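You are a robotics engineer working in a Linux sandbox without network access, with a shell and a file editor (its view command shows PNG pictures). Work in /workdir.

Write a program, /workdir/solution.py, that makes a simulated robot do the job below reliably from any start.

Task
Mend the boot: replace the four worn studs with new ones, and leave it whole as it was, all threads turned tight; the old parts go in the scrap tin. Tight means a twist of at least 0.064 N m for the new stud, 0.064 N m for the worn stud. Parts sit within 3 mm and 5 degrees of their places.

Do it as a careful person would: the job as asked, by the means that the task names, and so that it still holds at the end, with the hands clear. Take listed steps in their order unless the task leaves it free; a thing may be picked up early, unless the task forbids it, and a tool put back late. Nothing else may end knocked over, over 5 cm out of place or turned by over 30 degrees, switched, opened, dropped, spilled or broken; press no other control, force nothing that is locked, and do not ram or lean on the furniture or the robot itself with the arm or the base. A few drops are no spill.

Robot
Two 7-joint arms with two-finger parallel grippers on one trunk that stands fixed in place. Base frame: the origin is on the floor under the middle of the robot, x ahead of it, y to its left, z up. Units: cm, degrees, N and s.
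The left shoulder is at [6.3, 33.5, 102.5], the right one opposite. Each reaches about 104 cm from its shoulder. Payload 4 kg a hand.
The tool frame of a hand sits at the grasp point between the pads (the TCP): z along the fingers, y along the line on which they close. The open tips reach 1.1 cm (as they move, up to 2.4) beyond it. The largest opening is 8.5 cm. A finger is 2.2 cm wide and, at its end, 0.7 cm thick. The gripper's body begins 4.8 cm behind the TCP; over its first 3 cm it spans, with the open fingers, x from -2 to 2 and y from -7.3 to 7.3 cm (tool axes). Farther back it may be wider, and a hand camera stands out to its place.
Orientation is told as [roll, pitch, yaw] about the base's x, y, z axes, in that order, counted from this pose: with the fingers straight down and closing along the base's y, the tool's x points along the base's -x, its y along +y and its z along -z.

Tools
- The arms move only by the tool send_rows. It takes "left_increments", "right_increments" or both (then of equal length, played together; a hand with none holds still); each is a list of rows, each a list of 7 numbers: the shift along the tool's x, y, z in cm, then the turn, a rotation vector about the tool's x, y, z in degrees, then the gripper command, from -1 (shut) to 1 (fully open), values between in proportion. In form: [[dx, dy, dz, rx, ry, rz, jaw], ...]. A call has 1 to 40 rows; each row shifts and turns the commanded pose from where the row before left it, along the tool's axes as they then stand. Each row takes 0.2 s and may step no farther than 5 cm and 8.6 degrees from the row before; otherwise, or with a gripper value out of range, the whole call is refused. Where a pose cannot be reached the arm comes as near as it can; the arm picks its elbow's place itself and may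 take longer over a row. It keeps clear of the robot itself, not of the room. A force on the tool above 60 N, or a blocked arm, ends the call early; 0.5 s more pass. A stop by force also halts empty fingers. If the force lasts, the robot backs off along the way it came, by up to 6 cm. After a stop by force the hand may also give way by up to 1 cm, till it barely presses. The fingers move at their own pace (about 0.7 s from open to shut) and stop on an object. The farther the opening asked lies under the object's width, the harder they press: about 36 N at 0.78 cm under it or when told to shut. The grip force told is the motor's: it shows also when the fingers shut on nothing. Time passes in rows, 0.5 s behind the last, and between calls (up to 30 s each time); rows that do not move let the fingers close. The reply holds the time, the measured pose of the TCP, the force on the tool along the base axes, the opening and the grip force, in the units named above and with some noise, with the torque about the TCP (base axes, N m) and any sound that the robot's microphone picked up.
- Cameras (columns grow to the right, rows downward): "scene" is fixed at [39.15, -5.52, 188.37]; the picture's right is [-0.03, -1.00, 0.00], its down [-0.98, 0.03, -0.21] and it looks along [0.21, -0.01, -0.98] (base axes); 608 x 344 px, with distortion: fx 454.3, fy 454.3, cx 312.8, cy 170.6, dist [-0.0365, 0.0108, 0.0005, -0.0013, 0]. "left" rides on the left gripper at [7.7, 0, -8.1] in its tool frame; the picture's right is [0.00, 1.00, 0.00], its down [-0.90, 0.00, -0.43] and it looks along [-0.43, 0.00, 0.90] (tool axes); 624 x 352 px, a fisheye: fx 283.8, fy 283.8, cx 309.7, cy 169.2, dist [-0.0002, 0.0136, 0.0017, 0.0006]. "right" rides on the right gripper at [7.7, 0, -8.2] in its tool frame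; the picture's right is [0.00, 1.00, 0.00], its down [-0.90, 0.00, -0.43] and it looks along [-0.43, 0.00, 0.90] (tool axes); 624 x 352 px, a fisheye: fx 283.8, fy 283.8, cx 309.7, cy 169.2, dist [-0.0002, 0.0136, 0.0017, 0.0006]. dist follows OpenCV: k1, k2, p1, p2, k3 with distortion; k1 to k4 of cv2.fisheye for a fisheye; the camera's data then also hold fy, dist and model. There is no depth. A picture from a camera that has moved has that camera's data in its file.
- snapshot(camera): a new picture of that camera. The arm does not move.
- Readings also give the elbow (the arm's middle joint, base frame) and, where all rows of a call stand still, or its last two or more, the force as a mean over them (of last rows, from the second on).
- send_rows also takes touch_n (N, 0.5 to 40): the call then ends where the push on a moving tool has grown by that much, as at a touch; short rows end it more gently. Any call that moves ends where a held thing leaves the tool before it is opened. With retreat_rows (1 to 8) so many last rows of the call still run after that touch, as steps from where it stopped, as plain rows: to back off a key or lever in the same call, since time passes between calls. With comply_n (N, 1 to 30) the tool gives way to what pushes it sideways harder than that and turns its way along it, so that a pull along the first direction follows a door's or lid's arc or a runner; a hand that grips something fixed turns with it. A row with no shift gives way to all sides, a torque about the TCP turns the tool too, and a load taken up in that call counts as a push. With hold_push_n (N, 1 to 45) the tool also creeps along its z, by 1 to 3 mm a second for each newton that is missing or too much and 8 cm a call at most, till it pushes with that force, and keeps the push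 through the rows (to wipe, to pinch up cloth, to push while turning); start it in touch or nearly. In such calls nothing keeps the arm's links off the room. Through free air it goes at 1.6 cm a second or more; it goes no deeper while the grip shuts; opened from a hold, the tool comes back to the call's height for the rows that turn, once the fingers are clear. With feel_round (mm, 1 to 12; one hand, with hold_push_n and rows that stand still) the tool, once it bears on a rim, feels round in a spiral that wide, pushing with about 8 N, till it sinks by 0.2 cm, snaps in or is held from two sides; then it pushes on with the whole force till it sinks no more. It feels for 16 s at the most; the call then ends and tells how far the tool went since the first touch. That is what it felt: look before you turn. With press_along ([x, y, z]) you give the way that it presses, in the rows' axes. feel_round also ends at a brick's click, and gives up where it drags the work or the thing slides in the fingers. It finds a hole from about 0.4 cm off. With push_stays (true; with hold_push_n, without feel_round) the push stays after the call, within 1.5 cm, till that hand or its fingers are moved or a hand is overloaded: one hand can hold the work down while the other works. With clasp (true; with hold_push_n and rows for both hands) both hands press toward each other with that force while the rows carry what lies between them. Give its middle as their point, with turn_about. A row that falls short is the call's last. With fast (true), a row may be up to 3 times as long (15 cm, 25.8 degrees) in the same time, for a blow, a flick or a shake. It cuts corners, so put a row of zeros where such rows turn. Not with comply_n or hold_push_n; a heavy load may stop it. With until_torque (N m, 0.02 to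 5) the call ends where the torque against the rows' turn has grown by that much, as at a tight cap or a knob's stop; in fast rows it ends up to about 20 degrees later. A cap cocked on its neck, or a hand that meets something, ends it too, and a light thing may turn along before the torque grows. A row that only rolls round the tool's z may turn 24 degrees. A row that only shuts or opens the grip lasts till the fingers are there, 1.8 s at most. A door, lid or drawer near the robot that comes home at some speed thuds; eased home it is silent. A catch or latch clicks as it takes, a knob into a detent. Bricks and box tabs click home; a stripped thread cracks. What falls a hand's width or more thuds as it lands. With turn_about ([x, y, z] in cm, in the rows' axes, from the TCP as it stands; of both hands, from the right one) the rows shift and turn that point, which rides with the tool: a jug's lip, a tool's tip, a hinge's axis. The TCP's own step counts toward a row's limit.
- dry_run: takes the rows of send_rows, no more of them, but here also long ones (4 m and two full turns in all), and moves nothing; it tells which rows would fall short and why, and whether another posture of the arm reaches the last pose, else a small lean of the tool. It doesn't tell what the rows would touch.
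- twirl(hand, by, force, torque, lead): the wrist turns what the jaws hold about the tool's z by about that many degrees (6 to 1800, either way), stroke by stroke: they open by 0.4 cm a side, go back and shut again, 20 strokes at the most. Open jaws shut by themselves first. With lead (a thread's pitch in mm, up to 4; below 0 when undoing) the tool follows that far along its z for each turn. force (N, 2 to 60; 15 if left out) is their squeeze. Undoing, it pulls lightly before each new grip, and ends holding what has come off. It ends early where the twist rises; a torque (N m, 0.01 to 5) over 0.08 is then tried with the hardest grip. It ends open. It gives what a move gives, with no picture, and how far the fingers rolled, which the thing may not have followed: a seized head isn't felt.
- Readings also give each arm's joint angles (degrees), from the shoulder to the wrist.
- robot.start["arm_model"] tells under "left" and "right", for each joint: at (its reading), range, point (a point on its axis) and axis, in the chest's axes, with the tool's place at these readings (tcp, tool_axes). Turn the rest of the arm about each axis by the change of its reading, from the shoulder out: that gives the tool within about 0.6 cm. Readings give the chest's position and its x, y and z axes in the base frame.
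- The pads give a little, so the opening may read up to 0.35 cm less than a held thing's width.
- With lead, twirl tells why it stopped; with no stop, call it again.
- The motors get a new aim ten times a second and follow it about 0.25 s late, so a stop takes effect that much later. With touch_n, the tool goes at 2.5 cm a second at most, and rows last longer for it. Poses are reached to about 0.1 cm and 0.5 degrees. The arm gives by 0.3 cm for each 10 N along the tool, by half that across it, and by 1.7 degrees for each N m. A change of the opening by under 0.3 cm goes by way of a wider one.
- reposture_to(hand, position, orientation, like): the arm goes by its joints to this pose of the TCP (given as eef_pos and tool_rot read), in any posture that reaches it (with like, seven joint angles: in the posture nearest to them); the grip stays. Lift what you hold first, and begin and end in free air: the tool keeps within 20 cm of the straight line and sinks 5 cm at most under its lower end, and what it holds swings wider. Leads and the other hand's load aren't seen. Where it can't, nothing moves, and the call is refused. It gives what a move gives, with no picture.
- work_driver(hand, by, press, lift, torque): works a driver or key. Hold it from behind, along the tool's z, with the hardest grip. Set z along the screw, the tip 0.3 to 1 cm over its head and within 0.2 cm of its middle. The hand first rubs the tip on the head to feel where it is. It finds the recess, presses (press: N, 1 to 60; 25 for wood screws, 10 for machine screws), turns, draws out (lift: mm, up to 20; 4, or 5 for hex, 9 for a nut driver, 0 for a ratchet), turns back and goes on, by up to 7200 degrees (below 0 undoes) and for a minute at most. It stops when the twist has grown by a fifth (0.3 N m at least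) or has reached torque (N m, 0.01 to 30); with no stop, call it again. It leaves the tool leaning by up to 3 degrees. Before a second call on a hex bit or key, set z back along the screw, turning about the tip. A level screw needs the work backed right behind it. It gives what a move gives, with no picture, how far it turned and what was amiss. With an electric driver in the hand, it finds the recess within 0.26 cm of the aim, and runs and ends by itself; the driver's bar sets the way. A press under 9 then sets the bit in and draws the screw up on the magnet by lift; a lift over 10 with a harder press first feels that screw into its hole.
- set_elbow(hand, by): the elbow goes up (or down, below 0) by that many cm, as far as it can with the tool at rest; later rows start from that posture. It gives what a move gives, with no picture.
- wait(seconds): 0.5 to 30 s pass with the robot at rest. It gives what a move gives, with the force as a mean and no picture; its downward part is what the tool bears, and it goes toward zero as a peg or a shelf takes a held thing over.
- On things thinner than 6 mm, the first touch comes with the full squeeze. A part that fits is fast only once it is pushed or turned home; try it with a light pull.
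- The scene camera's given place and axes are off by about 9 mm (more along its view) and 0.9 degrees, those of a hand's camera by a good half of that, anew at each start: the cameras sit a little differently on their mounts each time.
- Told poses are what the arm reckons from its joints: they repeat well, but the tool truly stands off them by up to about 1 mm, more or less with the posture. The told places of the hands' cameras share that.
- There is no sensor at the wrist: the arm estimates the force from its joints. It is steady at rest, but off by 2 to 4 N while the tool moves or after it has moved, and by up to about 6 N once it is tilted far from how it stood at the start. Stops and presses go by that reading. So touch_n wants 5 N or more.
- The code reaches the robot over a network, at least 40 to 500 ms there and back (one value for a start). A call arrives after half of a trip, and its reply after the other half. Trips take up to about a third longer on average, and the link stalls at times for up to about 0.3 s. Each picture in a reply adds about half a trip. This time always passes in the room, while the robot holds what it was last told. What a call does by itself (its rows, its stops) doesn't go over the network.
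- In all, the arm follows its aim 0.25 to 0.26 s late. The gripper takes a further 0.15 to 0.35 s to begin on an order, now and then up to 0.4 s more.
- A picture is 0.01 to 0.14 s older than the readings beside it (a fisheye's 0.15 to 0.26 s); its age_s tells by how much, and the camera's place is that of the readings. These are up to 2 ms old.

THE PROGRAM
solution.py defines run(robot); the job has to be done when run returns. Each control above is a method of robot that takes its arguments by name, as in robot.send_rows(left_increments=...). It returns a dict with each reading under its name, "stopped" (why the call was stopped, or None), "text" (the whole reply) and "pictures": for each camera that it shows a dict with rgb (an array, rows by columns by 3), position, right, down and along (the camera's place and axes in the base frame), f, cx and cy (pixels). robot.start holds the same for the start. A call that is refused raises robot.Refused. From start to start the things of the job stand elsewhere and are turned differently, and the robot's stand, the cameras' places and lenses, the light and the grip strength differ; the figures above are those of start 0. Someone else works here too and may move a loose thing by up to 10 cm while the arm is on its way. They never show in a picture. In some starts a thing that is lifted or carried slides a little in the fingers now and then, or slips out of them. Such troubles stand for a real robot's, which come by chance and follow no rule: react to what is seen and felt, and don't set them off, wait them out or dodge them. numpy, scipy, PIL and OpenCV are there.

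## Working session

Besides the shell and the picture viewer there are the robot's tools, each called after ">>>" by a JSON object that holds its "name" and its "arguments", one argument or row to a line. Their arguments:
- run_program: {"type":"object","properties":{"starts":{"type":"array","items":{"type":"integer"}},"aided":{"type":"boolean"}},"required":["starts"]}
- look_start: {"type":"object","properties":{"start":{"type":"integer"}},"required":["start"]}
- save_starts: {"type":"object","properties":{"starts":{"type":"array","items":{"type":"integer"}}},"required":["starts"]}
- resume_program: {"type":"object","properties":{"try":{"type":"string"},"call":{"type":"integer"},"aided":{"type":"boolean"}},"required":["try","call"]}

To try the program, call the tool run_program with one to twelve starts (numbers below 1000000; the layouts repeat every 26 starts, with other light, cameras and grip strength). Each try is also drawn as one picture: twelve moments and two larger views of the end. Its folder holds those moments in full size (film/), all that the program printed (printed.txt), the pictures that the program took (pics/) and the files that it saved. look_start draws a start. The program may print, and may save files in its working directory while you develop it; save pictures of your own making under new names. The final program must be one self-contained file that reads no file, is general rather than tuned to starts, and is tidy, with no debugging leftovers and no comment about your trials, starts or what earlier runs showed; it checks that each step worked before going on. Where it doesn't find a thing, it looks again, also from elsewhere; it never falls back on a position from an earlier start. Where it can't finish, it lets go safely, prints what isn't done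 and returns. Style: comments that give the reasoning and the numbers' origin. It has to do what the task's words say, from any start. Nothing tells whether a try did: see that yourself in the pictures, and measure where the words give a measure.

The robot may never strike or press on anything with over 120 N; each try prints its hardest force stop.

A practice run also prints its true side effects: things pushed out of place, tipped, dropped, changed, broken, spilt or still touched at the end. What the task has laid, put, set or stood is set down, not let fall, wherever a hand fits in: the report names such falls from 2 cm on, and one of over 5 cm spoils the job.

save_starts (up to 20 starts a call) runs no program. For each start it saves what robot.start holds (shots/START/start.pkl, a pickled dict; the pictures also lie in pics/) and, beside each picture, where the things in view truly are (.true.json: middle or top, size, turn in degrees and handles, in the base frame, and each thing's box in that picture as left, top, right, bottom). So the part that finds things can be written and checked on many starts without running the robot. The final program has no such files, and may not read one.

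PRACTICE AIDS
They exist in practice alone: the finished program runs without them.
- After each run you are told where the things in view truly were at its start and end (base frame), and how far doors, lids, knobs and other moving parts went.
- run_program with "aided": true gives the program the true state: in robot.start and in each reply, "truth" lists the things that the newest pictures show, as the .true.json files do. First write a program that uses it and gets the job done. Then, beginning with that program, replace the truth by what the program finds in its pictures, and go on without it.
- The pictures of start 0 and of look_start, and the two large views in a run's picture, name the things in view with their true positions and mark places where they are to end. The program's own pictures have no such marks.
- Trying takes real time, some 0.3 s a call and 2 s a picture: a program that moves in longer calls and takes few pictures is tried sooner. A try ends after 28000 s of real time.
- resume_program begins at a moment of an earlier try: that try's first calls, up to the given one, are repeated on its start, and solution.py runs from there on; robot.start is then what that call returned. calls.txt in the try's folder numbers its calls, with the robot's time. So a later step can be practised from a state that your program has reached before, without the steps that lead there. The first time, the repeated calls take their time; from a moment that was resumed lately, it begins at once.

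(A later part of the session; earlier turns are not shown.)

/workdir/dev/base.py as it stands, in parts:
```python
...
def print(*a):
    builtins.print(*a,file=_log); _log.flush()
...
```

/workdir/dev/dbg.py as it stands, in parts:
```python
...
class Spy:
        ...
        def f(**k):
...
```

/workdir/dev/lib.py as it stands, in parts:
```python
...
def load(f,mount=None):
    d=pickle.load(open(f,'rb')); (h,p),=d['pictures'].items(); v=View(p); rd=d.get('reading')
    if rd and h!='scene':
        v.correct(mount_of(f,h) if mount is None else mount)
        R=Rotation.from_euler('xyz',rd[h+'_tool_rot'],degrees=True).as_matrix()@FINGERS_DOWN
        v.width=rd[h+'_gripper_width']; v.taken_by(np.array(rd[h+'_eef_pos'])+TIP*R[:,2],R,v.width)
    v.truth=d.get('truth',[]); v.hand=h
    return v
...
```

```bash
cd /workdir && cat dev/p2_arm.py dev/p3_see.py
```

```text
# ---------------------------------------------------------------- one arm

class Arm:
    """Moves one hand. Places are those of the middle between the fingertips."""

    def __init__(self, robot, hand):
        self.robot, self.hand = robot, hand
        self.side = 1 if hand == "right" else -1
        self.reading = robot.start
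        self.mount = np.zeros(6)
        model = robot.start["arm_model"][hand]
        joints = np.array(model["point"])
        chest = np.array(robot.start["chest position"]), np.array(robot.start["chest axes"])
        self.shoulder = chest[0] + np.append(joints[0, :2], joints[1, 2]) @ chest[1]
        self.upper_arm = np.linalg.norm(joints[3] - joints[1])
        self.forearm = np.linalg.norm(joints[5] - joints[3])
        self.hand_length = np.linalg.norm(model["tcp"] - joints[5]) + TIP
        # 1.3 cm short of full stretch the elbow is still bent by some 20 degrees and the arm tracks well.
        self.reach = self.upper_arm + self.forearm - 1.3
        self.opening = OPENING
        self.take_aim()

    def read(self, name):
        return self.reading[f"{self.hand}_{name}"]

    @property
    def axes(self):
        return Rotation.from_euler("xyz", self.read("tool_rot"), degrees=True).as_matrix() @ FINGERS_DOWN

    @property
    def tip(self):
        return np.array(self.read("eef_pos")) + TIP * self.axes[:, 2]

    @property
    def width(self):
        return self.read("gripper_width")

    def take_aim(self):
        """Rows add to the commanded pose, which is not told: at rest it is taken to be the measured one."""
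        self.aim = self.tip, self.axes

    def call(self, control, **arguments):
        self.reading = getattr(self.robot, control)(**arguments)
        return self.reading["stopped"]

    # -- what the arm can reach

    def joints_for(self, tip, axes):
        """Joint angles for that pose with the elbow straight up, and how far the wrist is from the shoulder."""
        to_wrist = tip - self.hand_length * axes[:, 2] - self.shoulder
        far = np.linalg.norm(to_wrist)
        a, b, c = self.upper_arm, self.forearm, min(far, self.upper_arm + self.forearm - 0.01)
        lift = np.degrees(np.arccos(np.clip((a * a + c * c - b * b) / (2 * a * c), -1, 1)))
        bend = np.degrees(np.arccos(np.clip((c * c - a * a - b * b) / (2 * a * b), -1, 1)))
        slope = angle_between(UP, to_wrist) - lift
        hinge = heading(bearing(to_wrist) + 90)
        forearm = turn(hinge, slope + bend) @ UP
        wrist_hinge = unit(np.cross(forearm, axes[:, 2]))
        twist = np.degrees(np.arctan2(np.cross(hinge, wrist_hinge) @ forearm, hinge @ wrist_hinge))
        roll = np.degrees(np.arctan2(np.cross(-wrist_hinge, axes[:, 1]) @ axes[:, 2], -wrist_hinge @ axes[:, 1]))
        return np.array([self.side * bearing(to_wrist), slope, 0.0, bend, -self.side * twist,
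                         angle_between(forearm, axes[:, 2]), -self.side * roll]), far

    def reaches(self, tip, axes):
        q, far = self.joints_for(tip, axes)
        return far <= self.reach + 0.01 and q[3] < 138 and abs(q[4]) < 100 and 20 < q[5] < 113 and abs(q[6]) < 155

    def leaned_to_reach(self, tip, axes):
        """These axes, with the wrist leaned toward the shoulder as far as the arm needs to get there."""
        hinge = np.cross(tip - self.shoulder, UP)
        for _ in range(60):
            short = np.linalg.norm(tip - self.hand_length * axes[:, 2] - self.shoulder) - self.reach
            if short < 0.005:
                break
            axes = turn(hinge, min(2.0, np.degrees(short / self.hand_length))) @ axes
        return axes

    def facing(self, tip, roll=0.0):
        """The yaw that leaves the last joint at this reading; at 0 the camera is on the far side."""
        return bearing(tip - self.shoulder) + 180 + self.side * roll

    def unwound(self, tip, axes, near=0.0):
        """The yaw of a pose, counted so that going from one to another never crosses the last joint's stop."""
        roll = near + wrap(self.side * (yaw_of(axes) - self.facing(tip)) - near)
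        return self.facing(tip, roll)

    # -- moving

    def send(self, poses, opening=None, rest=0, **options):
        """One row for each pose, and `rest` rows that stand still. Returns why the arm stopped early, or None."""
        if opening is not None:
            self.opening = opening
        jaw = float(np.clip(2 * self.opening / OPENING - 1, -1, 1))
        poses = list(poses)
        poses += [poses[-1] if poses else self.aim] * rest
        for first in range(0, len(poses), 40):
            rows = []
            for tip, axes in poses[first:first + 40]:
                old_tip, old_axes = self.aim
                shift = old_axes.T @ (tip - TIP * axes[:, 2] - old_tip + TIP * old_axes[:, 2])
                spin = Rotation.from_matrix(old_axes.T @ axes).as_rotvec(degrees=True)
                rows.append([round(float(v), 5) for v in (*shift, *spin, jaw)])
                self.aim = tip, axes
            stopped = self.call("send_rows", **{f"{self.hand}_increments": rows}, **options)
            if stopped:
                self.take_aim()
                return stopped
        return None

    def line(self, tip, axes, step=4.0, start=None):
        """Poses along a straight line, the yaw and the lean changing evenly, each of them within reach."""
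        tip0, axes0 = start or self.aim
        yaw0 = self.unwound(tip0, axes0, 0.0 if start else self.read("joint angles")[6])
        yaw1 = self.unwound(tip, axes)
        # A row may turn 8.6 degrees and shift the TCP 5 cm.
        count = max(1, np.linalg.norm(tip - tip0) / step,
                    np.hypot(yaw1 - yaw0, angle_between(axes0[:, 2], axes[:, 2])) / 8.0)
        while True:
            poses = []
            for t in np.linspace(0, 1, int(np.ceil(count)) + 1)[1:]:
                along = unit((1 - t) * axes0[:, 2] + t * axes[:, 2])
                at = (1 - t) * tip0 + t * tip
                poses.append((at, self.leaned_to_reach(at, swing(-UP, along) @ tool_axes(yaw0 + t * (yaw1 - yaw0)))))
            chain = [axes0] + [a for _, a in poses]
            if all(Rotation.from_matrix(a.T @ b).magnitude() < np.radians(8.5) for a, b in zip(chain, chain[1:])):
                return poses
            if count > 400:
                raise Trouble(f"the {self.hand} arm finds no smooth way")
            count = count * 1.15 + 0.5

    def go(self, tip, axes=None, opening=None, step=4.0, rest=0):
        poses = self.line(tip, self.aim[1] if axes is None else axes, step)
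        stopped = self.send(poses, opening, rest)
        if stopped or np.linalg.norm(self.tip - tip) > 0.8:
            self.take_aim()
            raise Trouble(f"the {self.hand} hand did not get there ({stopped or 'out of reach'})")
        if rest:
            self.trim()

    def trim(self):
        """At rest and touching nothing: the commanded pose creeps, so draw the aim toward the measured pose.

        Only halfway, since the joints stick and a single pose is itself off by up to 0.1 cm.
        """
        tip, axes = self.aim
        error = Rotation.from_matrix(self.axes @ axes.T).as_rotvec()
        self.aim = (tip + self.tip) / 2, Rotation.from_rotvec(error / 2).as_matrix() @ axes

    def settle(self, tip, axes, opening=None, step=4.0, within=0.06):
        """Go there, and take out what the pose that is then measured is off by."""
        self.go(tip, axes, opening, step, rest=2)
        for _ in range(4):
            if np.linalg.norm(self.tip - tip) < within and Rotation.from_matrix(self.axes.T @ axes).magnitude() < 0.01:
                break
            self.send([(tip, axes)], rest=2)
            self.trim()

    def grip(self, opening):
        return self.send([], opening, rest=1)

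    def reposture(self, tip, axes):
        """Go there by the joints and end with the elbow up."""
        angles = Rotation.from_matrix(axes @ FINGERS_DOWN).as_euler("xyz", degrees=True)
        stopped = self.call("reposture_to", hand=self.hand, position=(tip - TIP * axes[:, 2]).tolist(),
                            orientation=angles.tolist(), like=self.joints_for(tip, axes)[0].tolist())
        self.take_aim()
        return stopped

    def look(self):
        view = View(self.robot.snapshot(camera=self.hand)["pictures"][self.hand]).correct(self.mount)
        return view.taken_by(self.tip, self.axes, self.width)
# ---------------------------------------------------------------- seeing the boot

RING = np.array([heading(a) for a in range(0, 360, 10)])
# Outlines as (radius, height over the seat): a worn stud, and the brass rim of an empty socket.
WORN = [(0.85, 0.0), (0.85, 0.8), (0.7, 1.07)]
SOCKET = [(0.47, 0.0)]


def warmth(rgb):
    """About -0.3 on the blue sole, 0 on grey and steel, +0.25 on brown, brass and wood, whatever the light."""
    return (rgb[..., 0] - rgb[..., 2]) / (rgb.sum(-1) + 20)


def is_blue(rgb):
    return (warmth(rgb) < -0.14) & (rgb[..., 2] > 1.18 * rgb[..., 1])


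def is_green(rgb):
    return rgb[..., 1] - np.maximum(rgb[..., 0], rgb[..., 2]) > 0.09 * (rgb.sum(-1) + 20)


def is_wood(rgb):
    return (warmth(rgb) > 0.13) & (rgb[..., 0] > rgb[..., 1]) & (rgb[..., 1] > 0.62 * rgb[..., 0])


def soles_in(view, level):
    """The middles of the blue patches that are large enough to be the sole or a good part of it."""
    count, labels, stats, middles = cv2.connectedComponentsWithStats(is_blue(view.rgb).astype(np.uint8))
    found = []
    for i in np.flatnonzero(stats[1:, 4] > 300) + 1:
        rows, columns = np.nonzero(labels == i)
        points = view.on_level(np.column_stack([columns, rows])[::5], level)
        area = cv2.contourArea(cv2.convexHull(points[:, :2].astype(np.float32)))
        # The whole sole covers some 250 square cm.
        if 70 < area < 450:
            found.append((abs(area - 250), points.mean(0)))
    return found


def outline_middle(view, seat, profile):
    """The middle (u, v) and the mean radius of the patch that a turned shape covers in the picture."""
    uv = view.pixels(np.vstack([RING * r + z * UP for r, z in profile]) + seat)
    x, y = uv[cv2.convexHull(uv.astype(np.float32), returnPoints=False)[:, 0]].T
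    x1, y1 = np.roll(x, -1), np.roll(y, -1)
    cross = x * y1 - x1 * y
    return np.array([(x + x1) @ cross / (3 * cross.sum()), (y + y1) @ cross / (3 * cross.sum()),
                     np.sqrt(abs(cross.sum()) / 2 / np.pi)])


def brown_spots(view):
    """Middle and mean radius of each brown or brass patch that has blue all round it."""
    warm = warmth(view.rgb)
    count, labels, stats, _ = cv2.connectedComponentsWithStats((warm > 0).astype(np.uint8))
    spots = []
    for i in np.flatnonzero((stats[:, 4] > 30) & (stats[:, 4] < 3000)):
        patch = ndimage.binary_fill_holes(labels == i).astype(np.uint8)
        near, core = cv2.dilate(patch, np.ones((7, 7))), cv2.erode(patch, np.ones((3, 3)))
        round_it, brown = warm[cv2.dilate(patch, np.ones((11, 11))) > near], np.percentile(warm[patch > 0], 65)
        if np.mean(round_it < -0.08) < 0.97 or brown < 0.08:
            continue
        share = (warm - np.median(round_it)) / (brown - np.median(round_it))
        m = cv2.moments(np.maximum(np.clip((share - 0.4) / 0.2, 0, 1) * near, core).astype(np.float32))
        spot = np.array([m["m10"] / m["m00"], m["m01"] / m["m00"], np.sqrt(m["m00"] / np.pi)])
        if view.inside(spot[:2], spot[2] + 4):
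            spots.append(spot)
    return spots


def seats_in(view, level, profile):
    """The seats, at this height, of all things with that outline which the picture shows on the sole."""
    seats = []
    for spot in brown_spots(view):
        seat = view.on_level(spot[:2], level)
        for _ in range(3):
            due = outline_middle(view, seat, profile)
            seat = seat + view.on_level(spot[:2], level) - view.on_level(due[:2], level)
        if 0.72 < spot[2] / due[2] < 1.3:
            seats.append(seat)
    return seats


def calibrate(views, seats):
    """Fit the camera's mount and the worn studs' seats to pictures from several poses.

    Returns the mount, the seats and the mean miss in pixels.
    """
    sightings = []
    for view in views:
        spots = brown_spots(view)
        for i, seat in enumerate(seats):
            due = outline_middle(view, seat, WORN)
            sightings += [(view, i, spot) for spot in spots
                          if np.linalg.norm(spot[:2] - due[:2]) < 2.4 * view.scale(seat) and 0.7 < spot[2] / due[2] < 1.3]

    def moved(x):
        return seats + np.column_stack([x[7:].reshape(-1, 2), np.full(len(seats), x[6])])

    def misses(x):
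        at = moved(x)
        seen = [outline_middle(view.correct(x[:6]), at[i], WORN)[:2] - spot[:2] for view, i, spot in sightings]
        # The mount is off by about 0.5 cm and 0.01 rad, against 0.25 px of noise in a spot's middle.
        return np.concatenate(seen + [x[:3] * 0.5, x[3:6] * 25, x[6:] * 0.02])

    fit = least_squares(misses, np.zeros(7 + 2 * len(seats)), loss="soft_l1", f_scale=0.5,
                        x_scale=[1] * 3 + [0.05] * 3 + [1] * (1 + 2 * len(seats)))
    enough = min(sum(i == k for _, i, _ in sightings) for k in range(len(seats))) >= 3
    return fit.x[:6], moved(fit.x), np.abs(fit.fun[:2 * len(sightings)]).mean() if enough else np.inf


def sample(view, points):
    """The colours that the picture shows at a grid of points, and where it shows them at all."""
    pixels = view.pixels(points).astype(np.float32)
    rgb = cv2.remap(view.rgb, pixels[..., 0], pixels[..., 1], cv2.INTER_LINEAR, borderMode=cv2.BORDER_REPLICATE)
    return rgb, view.shows(pixels)


def boot_follows(before, after, seat):
    """The share of the hand's lift between two pictures by which the sole beside the stud came along."""
    toward, sideways = unit(flat(before.tool[:, 0])), unit(flat(before.tool[:, 1]))
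    x, y = np.meshgrid(np.arange(0.85, 2.4, 0.04), np.arange(-1.6, 1.6, 0.04))
    points = seat - 0.15 * UP + x[..., None] * toward + y[..., None] * sideways
    was, shown = sample(before, points)
    shown &= is_blue(was)

    def detail(rgb):
        return (cv2.GaussianBlur(rgb, (0, 0), 1) - cv2.GaussianBlur(rgb, (0, 0), 7))[shown]

    shares = np.linspace(-0.3, 1.3, 17)
    changes = [np.abs(detail(sample(after, points + k * (after.tip - before.tip))[0]) - detail(was)).sum() for k in shares]
    return shares[np.argmin(changes)]
```

```bash
cd /workdir && cat dev/p4_stud.py dev/dbg.py dev/lib.py dev/e9.py
```

```text
# ---------------------------------------------------------------- seeing a new stud

# A new stud as (radius, height over the foot of its stem): stem, fluted collar, cone, blunt end.
NEW = [(0.0, 0.0), (0.25, 0.0), (0.25, 0.6), (0.88, 0.6), (0.88, 1.47), (0.82, 1.47), (0.51, 2.6), (0.0, 2.6)]
COLLAR = 1.05       # the middle of the collar, where the pads take it: a stud's place is that of this point
# The tilts at which it can rest: on its stem, on stem and collar, on its side, on its blunt end.
UPRIGHT, SLANTED, LYING, HEADSTAND = 0.0, 43.0, 105.0, 180.0


def rest_height(tilt):
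    """How high the collar's middle is over a surface that the stud touches at this tilt."""
    return max((COLLAR - z) * np.cos(np.radians(tilt)) + r * abs(np.sin(np.radians(tilt))) for r, z in NEW)


def pointing(toward, tilt):
    return turn(heading(toward + 90), tilt) @ UP


class Patch:
    """The pixels round a stud, and how well a stud in a given pose accounts for them.

    Bright steel shows whatever it mirrors, so only its shape is taken as known: each face gets
    a brightness that changes freely round the axis, fitted together with a smooth background.
    """

    def __init__(self, view, place, reach=2.2):
        self.view = view
        half = int(reach * view.scale(place)) + 2
        corner = np.round(view.pixels(place)).astype(int) - half
        self.size = 2 * half + 1
        fine = (np.arange(2 * self.size) - 0.5) / 2
        self.rays = view.rays(np.stack(np.meshgrid(fine, fine), -1) + corner).reshape(-1, 3).astype(np.float32)
        grid = np.stack(np.meshgrid(np.arange(self.size), np.arange(self.size)), -1)
        self.used = view.shows(grid + corner) & (np.linalg.norm(grid - half, axis=-1) <= half)
        u, v = (grid + corner)[self.used].T
        # The weakest colour channel: steel is bright in it, the blue sole and the wood are not.
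        self.seen = np.sqrt(view.rgb[v, u].min(-1))
        x, y = ((grid[self.used] - half) / half).T
        self.ground = np.column_stack([x * 0 + 1, x, y, x * x, x * y, y * y])
        self.plain = self.left_over(self.ground)

    def left_over(self, basis):
        normal = basis.T @ basis + np.diag([1e-6] * 6 + [0.3] * (basis.shape[1] - 6))
        return self.seen - basis @ np.linalg.solve(normal, basis.T @ self.seen)

    def faces(self, middle, axis):
        """Cast the rays: which of them meet the stud, on which face, and where in the stud's own axes."""
        toward = self.view.place - middle
        across = unit(np.cross(axis, toward) + 1e-6)
        frame = np.column_stack([np.cross(across, axis), across, axis])
        o, d = toward @ frame + COLLAR * UP, self.rays @ frame
        near = np.flatnonzero((d @ (o - 1.3 * UP)) ** 2 > (o - 1.3 * UP) @ (o - 1.3 * UP) - 1.45 ** 2)
        d = d[near]
        nearest, face = np.full(len(d), 1e3), np.full(len(d), -1)
        dd, od = d[:, 0] ** 2 + d[:, 1] ** 2, o[0] * d[:, 0]
        for i, ((r0, z0), (r1, z1)) in enumerate(zip(NEW, NEW[1:])):
            if z1 == z0:
                t = (z0 - o[2]) / (d[:, 2] + 1e-9)
                hit = o[0] ** 2 + 2 * od * t + dd * t * t < max(r0, r1) ** 2
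            else:
                slope = (r1 - r0) / (z1 - z0)
                r = r0 + slope * (o[2] - z0)
                a, b, c = dd - (slope * d[:, 2]) ** 2, od - r * slope * d[:, 2], o[0] ** 2 - r * r
                t = (-b - np.sqrt(np.abs(b * b - a * c))) / (a + 1e-12)
                hit = (b * b > a * c) & (np.abs(o[2] + t * d[:, 2] - (z0 + z1) / 2) < (z1 - z0) / 2)
            hit &= t < nearest
            nearest[hit], face[hit] = t[hit], i
        hit = face >= 0
        return near[hit], face[hit], o + d[hit] * nearest[hit, None]

    def misfit(self, middle, axis):
        """What is left of the pixels after the best shading of a stud in this pose."""
        rays, face, at = self.faces(middle, axis)
        round_axis = np.degrees(np.arctan2(at[:, 1], at[:, 0]))

        def bands(marks):
            return [np.interp(round_axis, marks, one, period=360) for one in np.eye(len(marks))]

        cone, collar, end = (face == 4) | (face == 5), face == 3, face == 6
        shades = [cone * s for s in bands([-150, -100, -65, -40, -20, 0, 20, 40, 65, 100, 150]) + [at[:, 2] - 2]]
        shades += [collar * s for s in bands([-80, -50, -25, 0, 25, 50, 80])]
        shades += [end, end * at[:, 0], end * at[:, 1], face == 2, face < 2]
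        fine = np.zeros((len(self.rays), len(shades)), np.float32)
        fine[rays] = np.stack(shades, -1)
        layers = cv2.resize(fine.reshape(2 * self.size, 2 * self.size, -1), None, fx=0.5, fy=0.5,
                            interpolation=cv2.INTER_AREA)
        return self.left_over(np.hstack([self.ground, cv2.GaussianBlur(layers, (5, 5), 0.7)[self.used]]))


def descend(misses, x, steps, rounds=8):
    """Gauss-Newton with slopes taken over whole steps, since a drawn outline moves pixel by pixel."""
    x, steps = np.array(x, float), np.diag(steps)
    now = misses(x)
    for _ in range(rounds):
        slopes = np.column_stack([(misses(x + s) - misses(x - s)) / 2 for s in steps])
        move = np.clip(np.linalg.lstsq(slopes, -now, rcond=None)[0], -4, 4) @ steps
        tried = [(misses(x + k * move), k) for k in (0.5, 1, 2)]
        best, k = min(tried, key=lambda t: t[0] @ t[0])
        if best @ best > 0.998 * (now @ now):
            break
        x, now = x + k * move, best
    return x, now @ now


class Stud:
    """A loose stud: the middle of its collar, its axis from stem to cone, and the level that it rests on."""

    def __init__(self, middle, axis, level, doubt=0.0):
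        self.middle, self.axis, self.level, self.doubt = middle, axis, level, doubt
        self.tilt = angle_between(axis, UP)


def examine(views, place, level):
    """The pose of the new stud that these views show near this place.

    Its doubt is the share of the pictures that the pose leaves unexplained.
    """
    patches = [Patch(view, place - 0.4 * UP) for view in views]
    total = sum(patch.plain @ patch.plain for patch in patches)

    def pose(x):
        return np.array([x[0], x[1], level + rest_height(x[3])]), pointing(x[2], x[3])

    def misses(x):
        return np.concatenate([patch.misfit(*pose(x)) for patch in patches])

    def first_guess(toward, tilt):
        # The place is that of the brightest part: the end of a stud that stands, the middle of one that lies.
        ahead = 0.9 + 0.5 * np.cos(np.radians(min(tilt, 180 - tilt) * 2)) if tilt < 150 else -0.6
        bright = np.mean([view.on_level(view.pixels(place), level + rest_height(tilt) + ahead * np.cos(np.radians(tilt)))
                          for view in views], axis=0)
        return np.array([*(bright - ahead * pointing(toward, tilt))[:2], toward, tilt])

    def best_nearby(x, step):
        shifted = [x + [step * i, step * j, 0, 0] for i in (-1, 0, 1) for j in (-1, 0, 1)]
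        return min(((np.sum(misses(x) ** 2), x) for x in shifted), key=lambda t: t[0])

    x = best_nearby(best_nearby(first_guess(0, UPRIGHT), 0.4)[1], 0.2)[1]
    xy, left = descend(lambda xy: misses([*xy, 0, UPRIGHT]), x[:2], [0.05, 0.05])
    best = np.array([*xy, 0, UPRIGHT])
    # A tilted pose has two more ways to fit, so it has to fit clearly better.
    least = 0.8 * left
    for tilt, headings, tries in ((SLANTED, 8, 2), (LYING, 8, 3), (HEADSTAND, 1, 1)):
        guesses = [best_nearby(first_guess(360 * i / headings, tilt), 0.35) for i in range(headings)]
        for _, x in sorted(guesses, key=lambda t: t[0])[:tries]:
            x, cost = descend(misses, x, [0.06, 0.06, 4, 4])
            if cost < least and abs(x[3]) > 20:
                best, least, left = x, cost, cost
    return Stud(*pose(best), level, left / total)




# ---- development only
import pickle, builtins, time
_log = open('log.txt', 'w')
def log(*a):
    builtins.print(*[np.round(x, 3).tolist() if isinstance(x, np.ndarray) else (round(float(x), 3) if isinstance(x, (float, np.floating)) else x) for x in a], file=_log); _log.flush()
class Spy:
    def __init__(s, r):
        s.r = r; s.start = r.start; s.Refused = r.Refused; s.n = 0; s.last = r.start; s.truth = r.start.get('truth', [])
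        pickle.dump(dict(r.start), open('start.pkl', 'wb'))
    def __getattr__(s, name):
        def f(**k):
            r = getattr(s.r, name)(**k); s.n += 1
            s.truth = r.get('truth', s.truth)
            if name == 'snapshot':
                d = dict(r); d['reading'] = {a: b for a, b in s.last.items() if a not in ('pictures', 'text', 'truth', 'arm_model')}
                pickle.dump(d, open('v%04d.pkl' % s.n, 'wb'))
            elif 'clock' in r:
                s.last = r
                h = k.get('hand') or ('left' if 'left_increments' in k else 'right')
                rows = k.get(h + '_increments')
                ex = [l[:90] for l in r['text'].split('\n') if not l.startswith(('left_', 'right_', 'chest', 'clock', 'right j', 'left j'))]
                builtins.print(f"#{s.n} {r['clock']} {name[:5]} {h[0]} {len(rows) if rows else ''}", {a: b for a, b in k.items() if a not in ('hand', 'like', 'position', 'orientation') and 'incr' not in a} or '', r[h + '_eef_pos'], r[h + '_tool_rot'], 'F', r[h + '_contact_force'], 'Tz', r[h + '_ft_torque'][2], 'w', r[h + '_gripper_width'], r[h + '_gripper_force'], [int(q) for q in r[h + '_joint angles']], ex or '', file=_log); _log.flush()
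            return r
        return f
    def near(s, p, name='stud', r=3):
        return [(t['name'][:4], t['centre'], t['yaw'], t['tilt']) for t in s.truth if name in t['name'][-4:] and np.linalg.norm(np.array(t['centre']) - p) < r]
    def boot(s):
        return [(t['centre'], t['yaw'], t['tilt']) for t in s.truth if t['name'] == 'rugby boot']
import pickle,glob,sys,os,time
_src=''.join(open(f).read() for f in sorted(glob.glob('/workdir/dev/p[0-9]_*.py')))
exec(compile(_src,'solution_parts','exec'))
def mount_of(f,h):
    try:
        L=[l for l in open(os.path.dirname(f)+'/log.txt') if l.startswith('cal '+h) or l.startswith('cal [')]
        return np.array(eval('['+L[-1].split('[')[1].split(']')[0]+']'))
    except Exception: return np.zeros(6)
def load(f,mount=None):
    d=pickle.load(open(f,'rb')); (h,p),=d['pictures'].items(); v=View(p); rd=d.get('reading')
    if rd and h!='scene':
        v.correct(mount_of(f,h) if mount is None else mount)
        R=Rotation.from_euler('xyz',rd[h+'_tool_rot'],degrees=True).as_matrix()@FINGERS_DOWN
        v.width=rd[h+'_gripper_width']; v.taken_by(np.array(rd[h+'_eef_pos'])+TIP*R[:,2],R,v.width)
    v.truth=d.get('truth',[]); v.hand=h
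    return v
def sheet(ims,cols,out='/workdir/view/a.png'):
    ims=list(ims); ims+=[ims[0]*0]*(-len(ims)%cols)
    cv2.imwrite(out,np.vstack([np.hstack(ims[i:i+cols]) for i in range(0,len(ims),cols)]))
def bgr(v): return v.rgb[...,::-1].astype(np.uint8).copy()
def show(P,res):
    a=np.zeros((P.size,P.size));b=a.copy(); a[P.used]=P.seen; b[P.used]=P.seen-res
    return cv2.resize(np.hstack([a*a,b*b]).clip(0,255).astype(np.uint8),(220,110),interpolation=cv2.INTER_CUBIC)
np.set_printoptions(precision=3,suppress=True,linewidth=160)
import traceback
def prep(robot):
    arms={h:Arm(robot,h) for h in ('left','right')}
    T=robot.start['truth']
    worn=np.array([t['centre'] for t in T if t['name']=='worn stud']); worn[:,2]=90.7; c=worn.mean(0)
    for a in arms.values():
        p=a.shoulder+[28,-a.side*4,8]; a.reposture(p,tool_axes(a.facing(p,110)))
    a=arms['right' if c[1]<20 else 'left']
    out=unit(flat(c-a.shoulder)); acr=np.cross(UP,out); V=[]
    for roll,lean,d,z in [(110,0,(-4,3),7),(60,20,(-3,0),5),(0,0,(-4,-3),4),(0,25,(-3,0),4),(-60,0,(-5,0),8),(-110,-20,(-4,0),5)]:
        p=c+d[0]*out+d[1]*acr+z*UP
        a.go(p,tool_axes(a.facing(p,roll),lean),rest=2); V.append(a.look())
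    a.mount,seats,miss=calibrate(V,worn); log('cal',a.mount,miss,seats)
    return a,seats,(seats-worn).mean(0)
def spin(a,tip,y0,y1,lean,rise,rate):
    n=int(np.ceil(abs(y1-y0)/(rate if lean==0 else 8.4)))
    return [(tip+rise*t*UP,tool_axes(y0+t*(y1-y0),lean)) for t in np.linspace(0,1,n+1)[1:]]
def tighten(robot,order):
    a,seats,dl=prep(robot)
    for s,g in zip(seats,order):
        f=a.facing(s); tip=s+.2*UP
        def tell(m):
            a.look(); log('  ==',m,robot.near(s),robot.boot())
        a.go(tip+4*UP,tool_axes(f-100),opening=2.8,rest=1); a.settle(tip,tool_axes(f-100)); a.grip(1.2)
        a.send(spin(a,tip,f-100,f+50,0,.03,23.9),rest=1); tell('undone'); a.grip(2.6)
        a.send(spin(a,tip,f+50,f+100,0,0,23.9),rest=1)
        if g>2:
            r=robot.twirl(hand=a.hand,by=400,force=15,torque=g/100,lead=.8); a.reading=r; log(r['text'][-400:]); a.opening=2.6; a.take_aim(); tell('twirled')
        else:
            for k in range(2):
                a.grip(g); a.call('wait',seconds=1)
                a.send(spin(a,tip,f+100,f-100,0,0,23.9),rest=3); a.call('wait',seconds=1); tell((g,k)); a.grip(2.6); a.call('wait',seconds=1); tell('open')
                if k==0: a.send(spin(a,tip,f-100,f+100,0,0,23.9),rest=1); a.trim()
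        a.go(tip+4*UP)
def find(a,guess,level,yaw):
    V=[];P=[]
    for d,y in ((1,0),(-1,0)):
        R=tool_axes(yaw); a.go(guess+7*UP+d*5*R[:,1]-2*R[:,0],R,rest=2); v=a.look(); V.append(v)
        g=v.rgb.min(-1); k=cv2.GaussianBlur(g,(0,0),4)-cv2.GaussianBlur(g,(0,0),14); x,y=np.round(v.pixels(guess)).astype(int); w=k[y-35:y+36,x-35:x+36]; j=np.unravel_index(w.argmax(),w.shape)
        P.append(v.on_level(np.array([x-35+j[1],y-35+j[0]],float),level+1.8))
    return examine(V,np.mean(P,0),level)
def ratchet(robot,plan,press,grip):
    a,seats,dl=prep(robot); level=75+dl[2]
    N=[np.array(t['centre']) for t in robot.start['truth'] if t['name']=='new stud' and t['centre'][2]<80]
    n=min(N,key=lambda n:np.linalg.norm(n[:2]-[54,-42]))+dl; yaw=a.facing(n,90)
    a.go(np.array([*n[:2],98]),tool_axes(yaw),opening=3.0)
    spot=np.array([57.,-46,0])
    for l1,rest in plan:
        st=find(a,n,level,yaw); log('  == seen',st.middle,st.tilt,wrap(bearing(st.axis)-yaw),st.doubt,robot.near(st.middle))
        y=yaw if st.tilt<20 else yaw+wrap(bearing(st.axis)-yaw)
        if abs(y-yaw)>40: log('turned away'); return
        gam=st.tilt-l1; l2=rest-gam
        if abs(l2)>55: rest=LYING if st.tilt>80 and 0 else SLANTED; l1=31; gam=st.tilt-l1; l2=rest-gam; log('replanned')
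        depth=min([.45]+[(h-PAD*abs(np.sin(np.radians(l)))-.07)/np.cos(np.radians(l)) for h,l in ((st.middle[2]-level,l1),(rest_height(rest),l2))])
        R=tool_axes(y,l1); tip=st.middle+depth*R[:,2]; log('step',l1,l2,rest,depth)
        a.go(tip+4*UP,R); a.settle(tip+.5*UP,R); a.settle(tip,R); off=a.axes.T@(st.middle-a.tip); off[1]=0; a.grip(grip)
        a.go(tip+2.5*UP,R,step=1); R=tool_axes(yaw,l2); n=np.array([*st.middle[:2],level+rest_height(rest)]); tip=n-R@off
        a.go(tip+2.5*UP,R,rest=1); a.look(); log('  held',robot.near(a.tip)); a.settle(tip+.4*UP,R); a.send([(tip+z*UP,R) for z in (.25,.1,0,-press)],rest=2); a.look(); log('  down',robot.near(a.tip))
        a.grip(3.0); a.send([],rest=2); a.go(tip+4*UP,R,step=1.5)
    st=find(a,n,level,yaw); log('  == seen',st.middle,st.tilt,wrap(bearing(st.axis)-yaw),st.doubt,robot.near(st.middle))
def run(robot):
    key=robot.start['right_eef_pos'][0]; robot=Spy(robot)
    two=[(-31,SLANTED),(-31,LYING),(31,SLANTED),(25,UPRIGHT)]
    try:
        if key==34.71: tighten(robot,[8,1.45,1.2,0])
        if key==45.28: tighten(robot,[0,1.3,12,1.2])
        if key==36.07: ratchet(robot,two,.05,1.2)
        if key==36.78: ratchet(robot,two,.15,1.4)
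        if key==38.75: ratchet(robot,[(-31,SLANTED),(25,UPRIGHT),(-40,90),(45,UPRIGHT)],.1,1.2)
    except Exception: log(traceback.format_exc())
```

```bash
cd /workdir && cat dev/e7.py dev/e8.py dev/lay2.py; python3 dev/lay2.py | head -60
```

```text
def prep(robot):
    arms={h:Arm(robot,h) for h in ('left','right')}
    T=robot.start['truth']
    worn=np.array([t['centre'] for t in T if t['name']=='worn stud']); worn[:,2]=90.7; c=worn.mean(0)
    for a in arms.values():
        p=a.shoulder+[28,-a.side*4,8]; a.reposture(p,tool_axes(a.facing(p,110)))
    a=arms['right' if c[1]<20 else 'left']
    out=unit(flat(c-a.shoulder)); acr=np.cross(UP,out); V=[]
    for roll,lean,d,z in [(110,0,(-4,3),7),(60,20,(-3,0),5),(0,0,(-4,-3),4),(0,25,(-3,0),4),(-60,0,(-5,0),8),(-110,-20,(-4,0),5)]:
        p=c+d[0]*out+d[1]*acr+z*UP
        a.go(p,tool_axes(a.facing(p,roll),lean),rest=2); V.append(a.look())
    a.mount,seats,miss=calibrate(V,worn); log('cal',a.mount,miss,seats)
    return a,seats,(seats-worn).mean(0)
def spin(a,tip,y0,y1,lean,rise,rate):
    n=int(np.ceil(abs(y1-y0)/(rate if lean==0 else 8.4)))
    return [(tip+rise*t*UP,tool_axes(y0+t*(y1-y0),lean)) for t in np.linspace(0,1,n+1)[1:]]
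def run(robot):
    key=robot.start['right_eef_pos'][0]
    half,rate,lean,off,tilt={41.29:(120,23.9,0,0,0),38.75:(120,12,0,.1,0),42.33:(65,0,8,0,0),36.07:(140,23.9,0,.2,0),36.78:(120,23.9,0,0,6),38.3:(120,23.9,0,.3,0)}[key]
    robot=Spy(robot); a,seats,dl=prep(robot)
    s=seats[np.argmax(np.linalg.norm(seats-a.shoulder,axis=1))]; f=a.facing(s)
    def tell(m):
        a.look(); log('  ==',m,robot.near(s),robot.boot())
    # undoing turns the stud anticlockwise as seen from above
    tip=s+(0.15+PAD*np.sin(np.radians(lean)))*UP
    a.go(tip+4*UP,tool_axes(f-half,lean),opening=2.8); a.settle(tip+1.5*UP); a.settle(tip); tell('at')
    done=0
    while done<2100:
        a.grip(1.2)
        rise=.08*2*half/360
        a.send(spin(a,tip,f-half,f+half,lean,rise,rate),rest=1); tip=tip+rise*UP; done+=2*half
        tell(done)
        if done>1650:
            a.send([(tip+.3*UP,a.aim[1])],rest=2); tell('pull'); 
            if done>=2100: break
            a.send([(tip,a.aim[1])],rest=1)
        a.grip(2.6)
        a.send(spin(a,tip,f+half,f-half,lean,0,rate),rest=1)
        if done>1650: tell('back')
    a.go(tip+4*UP,step=1,rest=2); tell('lifted')
    N=[np.array(t['centre']) for t in robot.start['truth'] if t['name']=='new stud' and t['centre'][2]<80]
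    b=np.array(robot.boot()[0][0]); N=[n for n in N if abs(n[1]-b[1])>26 and a.reaches(n,tool_axes(a.facing(n)))]
    n=N[0]+dl; n[2]=75+dl[2]
    blk=np.array([t['centre'] for t in robot.start['truth'] if t['name']=='stud block'][0]); p=blk+[0,-2,0]; p[2]=76.8+.7
    a.go(np.array([*p[:2],97]),tool_axes(a.facing(p))); a.go(p+UP); a.go(p); a.grip(3.0); a.go(p+8*UP,rest=2); a.look()
    a.go(n+12*UP,tool_axes(a.facing(n)),rest=2); a.look(); a.settle(n+3.5*UP); a.look(); a.settle(n+.75*UP); a.look(); a.grip(1.2); a.go(n+4*UP,rest=2); a.look(); log('held',robot.near(a.tip))
    a.go(np.array([*n[:2],97]),rest=2); a.look()
    a.go(s+5*UP,tool_axes(f+half,lean*0+tilt) if not lean else tool_axes(f,3),rest=2); tell('over')
def hole_at(view,s):
    w=warmth(view.rgb); n,lab,st,ce=cv2.connectedComponentsWithStats(ndimage.binary_fill_holes(w>-0.1).astype(np.uint8) if 0 else (w>-0.1).astype(np.uint8))
    e=view.pixels(s); j=np.argmin(np.linalg.norm(ce-e,axis=1)+1e3*(st[:,4]<60))
    m=ndimage.binary_fill_holes(lab==j); return view.on_level(np.array(ndimage.center_of_mass(m))[::-1],s[2])
def spin(a,tip,y0,y1,lean,rise,rate):
    n=int(np.ceil(abs(y1-y0)/(rate if lean==0 else 8.4)))
    return [(tip+rise*t*UP,tool_axes(y0+t*(y1-y0),lean)) for t in np.linspace(0,1,n+1)[1:]]
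def run(robot):
    robot.start={**pickle.load(open('/workdir/runs/010_start0/start.pkl','rb')),**robot.start}
    robot=Spy(robot); a=Arm(robot,'right'); a.opening=1.2; a.mount=np.array([-0.01, -0.023, -0.21, 0.003, 0.001, -0.009])
    s=np.array([64.906, 1.922, 90.726]); f=a.facing(s); R=tool_axes(f+100)
    def tell(m):
        v=a.look(); log('  ==',m,a.tip,robot.near(s,r=4.5),robot.boot()); return v
    a.settle(s+2.8*UP,R); s=hole_at(tell('over'),s); log('hole',s)
    for off in [(.3,0),(0,.3),(.2,0),(0,.2),(-.1,0),(0,0)]:
        p=s+off[0]*R[:,0]+off[1]*R[:,1]
        a.settle(p+1.0*UP,R); a.send([(p+z*UP,R) for z in (.85,.7,.6,.5,.45)],rest=2); tell(off)
        if off==(0,0): break
        a.go(p+2.8*UP,R,step=1,rest=2); s=hole_at(tell('up'),s); log('hole',s)
    tip=s+.5*UP
    for k in range(12):
        why=a.send(spin(a,tip,f+100,f-100,0,-.044,20),rest=2,until_torque=.08); tip=tip-.044*UP; tell((k,why))
        a.grip(2.6); a.take_aim(); y=a.unwound(a.tip,a.axes)
        a.send(spin(a,tip,y,f+100,0,0,23),rest=1); a.grip(1.2)
        if k>8 and why: break
exec(open('/workdir/dev/lib.py').read())
import json,collections
L=collections.defaultdict(dict)
def add(s,d):
    for t in d:
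        p=t.get('centre',t.get('top',t.get('middle')))
        if p is None: continue
        L[s%26].setdefault(t['name'],{})[tuple(p)]=t
for f in glob.glob('shots/*/pics/*.true.json'):
    d=json.load(open(f)); add(int(f.split('/')[1]),d if isinstance(d,list) else d.get('things',d))
print({n for s in L for n in L[s]})
for s in range(26):
    W=np.array(list(L[s]['worn stud'])); H=np.array([p for p in L[s]['new stud'] if p[2]>80]); yaw=list(L[s]['worn stud'].values())[0]['yaw']
    u=heading(yaw); v=np.cross(UP,u); o=H.mean(0)+15.9*u if len(H)==2 else W.mean(0)
    def b(p): d=np.array(p)-o; return (round(d@u),round(d@v))
    g=lambda n:[(b(p),round(wrap(t['yaw']-yaw)),)+((t['size'],) if s<4 and n=='stud leaflet' else ()) for p,t in L[s].get(n,{}).items()][:1]
    print(s,[b(p) for p in L[s]['new stud'] if p[2]<80],'tin',g('scrap tin'),'leaf',g('stud leaflet'),'blk',g('stud block'))
for n in L[0]:
    if 'stud' not in n: print(n,list(L[0][n].values())[0])
print([list(L[s]['iron boot jack'].values())[0] for s in L if 'iron boot jack' in L[s]][0])
{'black polish dauber', 'scrap tin', 'iron boot jack', 'black polish lid', 'rugby boot', 'worn stud', 'canvas white tin', 'new stud', 'stud block', 'canvas white lid'}
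0 [(29, -6), (3, 10), (19, 7), (18, -13)] tin [((-29, -1), -6)] leaf [] blk [((19, -2), 0)]
1 [(24, 6), (26, -5), (15, -13), (10, 4)] tin [((-29, -3), 6)] leaf [] blk [((19, -2), 0)]
2 [(9, -8), (28, -10), (18, -13), (12, 5)] tin [((-29, 1), -1)] leaf [] blk [((19, -2), 0)]
3 [(31, -6), (2, 11), (19, 11), (11, 8)] tin [((-30, -2), 0)] leaf [] blk []
4 [(-9, -12), (21, -11), (17, -10), (23, 9)] tin [((-30, 0), 0)] leaf [] blk []
5 [(-10, -10), (10, 4), (9, 12), (31, -3)] tin [((-28, -2), -2)] leaf [] blk [((19, -2), 0)]
6 [(31, 5), (25, 8), (14, -12), (13, 12)] tin [((-30, -1), 1)] leaf [] blk [((19, -2), 0)]
7 [(16, 12), (17, -11), (3, 11), (-9, -10)] tin [((-29, -3), -4)] leaf [] blk [((19, -1), 0)]
8 [(26, 10), (15, 11), (10, 5), (3, -14)] tin [((-30, 0), 6)] leaf [] blk []
9 [(18, -12), (11, -9), (24, 7), (24, -11)] tin [((-30, -4), 6)] leaf [] blk []
10 [(9, 7), (13, 8), (12, -5), (13, -13)] tin [((-28, -1), 3)] leaf [] blk []
11 [(25, 9), (19, 8), (10, 10), (11, -11)] tin [((-30, 2), 2)] leaf [] blk [((19, -2), 0)]
12 [(13, -13), (21, -11), (28, 7), (23, 9)] tin [((-28, -2), 1)] leaf [] blk []
13 [(-12, -12), (1, 9), (28, 1), (29, -4)] tin [((-29, 1), 5)] leaf [] blk [((19, -2), 0)]
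14 [(27, -1), (30, -9), (32, 1), (11, 12)] tin [((-30, -4), -1)] leaf [] blk []
15 [(22, -14), (-12, -12), (31, -5), (31, 2)] tin [((-30, -7), -1)] leaf [] blk []
16 [(26, 5), (-5, -12), (27, -4), (20, 9)] tin [((-28, 3), 3)] leaf [] blk [((19, -2), 0)]
17 [(13, 7), (17, -12), (4, -13), (22, 8)] tin [((-29, 1), -7)] leaf [] blk []
18 [(5, 11), (3, -11), (0, 11), (9, 12)] tin [((-28, 1), -3)] leaf [] blk []
19 [(32, -4), (27, -3), (14, 11), (11, -8)] tin [((-29, 3), -9)] leaf [] blk [((19, -2), 0)]
20 [(24, 6), (28, -5), (30, 5), (23, -12)] tin [((-29, 1), 8)] leaf [] blk [((19, -2), 0)]
21 [(-6, -12), (13, 13), (31, -4), (26, -12)] tin [((-28, -5), 4)] leaf [] blk []
22 [(2, -11), (29, -3), (13, -9), (0, 12)] tin [((-30, -4), -5)] leaf [] blk [((19, -2), 0)]
23 [(27, 0), (14, -10), (16, 11)] tin [((-28, -4), 2)] leaf [] blk [((19, -2), 0)]
24 [(4, 11), (14, 5), (30, -2), (31, 4)] tin [((-29, -4), -2)] leaf [] blk []
25 [(7, 12), (23, 9), (-12, -10), (24, -12)] tin [((-29, -5), 9)] leaf [] blk []
scrap tin {'name': 'scrap tin', 'top': [60.7, 28.2, 75.4], 'size': [11.4, 11.4], 'yaw': -96.0}
rugby boot {'name': 'rugby boot', 'centre': [61.9, 4.2, 85.9], 'size': [31.2, 10.0, 9.4], 'yaw': -90.0, 'tilt': 0, 'foot_top_z': [81.1, 90.7], 'box': [184, 208, 345, 275]}
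iron boot jack {'name': 'iron boot jack', 'centre': [62.0, 6.0, 82.0], 'size': [27.0, 14.0, 14.1], 'yaw': -90.0, 'tilt': 0, 'foot_top_z': [75.0, 89.1], 'box': [180, 157, 320, 211]}
{'name': 'iron boot jack', 'centre': [67.0, -9.0, 82.0], 'size': [27.0, 14.0, 14.1], 'yaw': -90.0, 'tilt': 0, 'foot_top_z': [75.0, 89.1], 'box': [140, 178, 274, 243]}
```

View /workdir/start0/pics/000_scene.png

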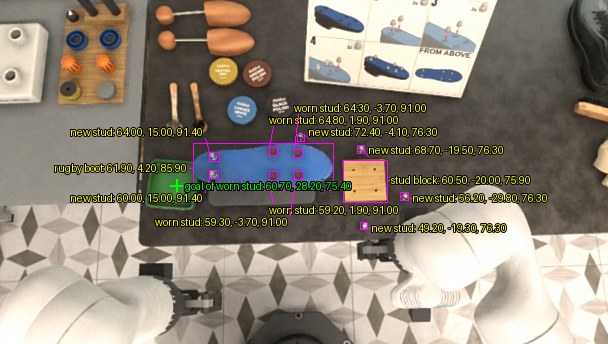

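```bash
cd /workdir && ls shots/0/pics runs/010_start0 | head -60; python3 -c "
import json
d=json.load(open('shots/0/pics/'+[f for f in __import__('os').listdir('shots/0/pics') if f.endswith('scene.true.json')][0]))
for t in (d if isinstance(d,list) else d.get('things',d)): print(t)
"
```

```text
runs/010_start0:
calls.txt
film
film.png
log.txt
pics
printed.txt
solution.py
start.pkl
v0004.pkl
v0006.pkl
v0008.pkl
v0010.pkl
v0012.pkl
v0014.pkl
v0022.pkl
v0025.pkl
v0030.pkl
v0035.pkl
v0040.pkl
v0045.pkl
v0050.pkl
v0055.pkl
v0057.pkl
v0061.pkl
v0064.pkl
v0066.pkl
v0070.pkl
v0073.pkl
v0075.pkl
v0077.pkl
v0083.pkl
v0085.pkl
v0089.pkl
v0093.pkl
v0096.pkl
v0098.pkl
v0100.pkl

shots/0/pics:
000_left.json
000_left.png
000_left.true.json
000_right.json
000_right.png
000_right.true.json
000_scene.json
000_scene.png
000_scene.true.json
{'name': 'new stud', 'centre': [56.2, -29.8, 76.3], 'size': [1.8, 1.8, 2.6], 'yaw': 22.0, 'tilt': 0, 'foot_top_z': [75.0, 77.6], 'box': [400, 192, 408, 200]}
{'name': 'new stud', 'centre': [72.4, -4.1, 76.3], 'size': [1.8, 1.8, 2.6], 'yaw': 47.0, 'tilt': 0, 'foot_top_z': [75.0, 77.6], 'box': [297, 134, 304, 141]}
{'name': 'new stud', 'centre': [68.7, -19.5, 76.3], 'size': [1.8, 1.8, 2.6], 'yaw': -29.0, 'tilt': 0, 'foot_top_z': [75.0, 77.6], 'box': [357, 145, 364, 153]}
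{'name': 'new stud', 'centre': [49.2, -19.3, 76.3], 'size': [1.8, 1.8, 2.6], 'yaw': -147.0, 'tilt': 0, 'foot_top_z': [75.0, 77.6], 'box': [360, 222, 367, 229]}
{'name': 'new stud', 'centre': [60.0, 15.0, 91.4], 'size': [1.8, 1.8, 2.6], 'yaw': -90.0, 'tilt': 0, 'foot_top_z': [90.0, 92.7], 'box': [209, 170, 218, 178]}
{'name': 'new stud', 'centre': [64.0, 15.0, 91.4], 'size': [1.8, 1.8, 2.6], 'yaw': -90.0, 'tilt': 0, 'foot_top_z': [90.0, 92.7], 'box': [209, 152, 219, 161]}
{'name': 'worn stud', 'centre': [59.2, 1.9, 91.0], 'size': [1.8, 1.8, 1.7], 'yaw': -90.0, 'tilt': 0, 'foot_top_z': [90.1, 91.8], 'box': [269, 171, 277, 180]}
{'name': 'worn stud', 'centre': [64.8, 1.9, 91.0], 'size': [1.8, 1.8, 1.7], 'yaw': -90.0, 'tilt': 0, 'foot_top_z': [90.1, 91.8], 'box': [269, 147, 277, 155]}
{'name': 'worn stud', 'centre': [59.3, -3.7, 91.0], 'size': [1.8, 1.8, 1.7], 'yaw': -90.0, 'tilt': 0, 'foot_top_z': [90.2, 91.8], 'box': [294, 171, 303, 179]}
{'name': 'worn stud', 'centre': [64.3, -3.7, 91.0], 'size': [1.8, 1.8, 1.7], 'yaw': -90.0, 'tilt': 0, 'foot_top_z': [90.2, 91.8], 'box': [294, 149, 302, 157]}
{'name': 'scrap tin', 'top': [60.7, 28.2, 75.4], 'size': [11.4, 11.4], 'yaw': -96.0}
{'name': 'rugby boot', 'centre': [61.9, 4.2, 85.9], 'size': [31.2, 10.0, 9.4], 'yaw': -90.0, 'tilt': 0, 'foot_top_z': [81.1, 90.7], 'box': [193, 143, 333, 190]}
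{'name': 'stud block', 'centre': [60.5, -20.0, 75.9], 'size': [10.4, 10.4, 1.8], 'yaw': -90.0, 'tilt': 0, 'foot_top_z': [75.0, 76.8], 'box': [343, 160, 387, 202]}
```

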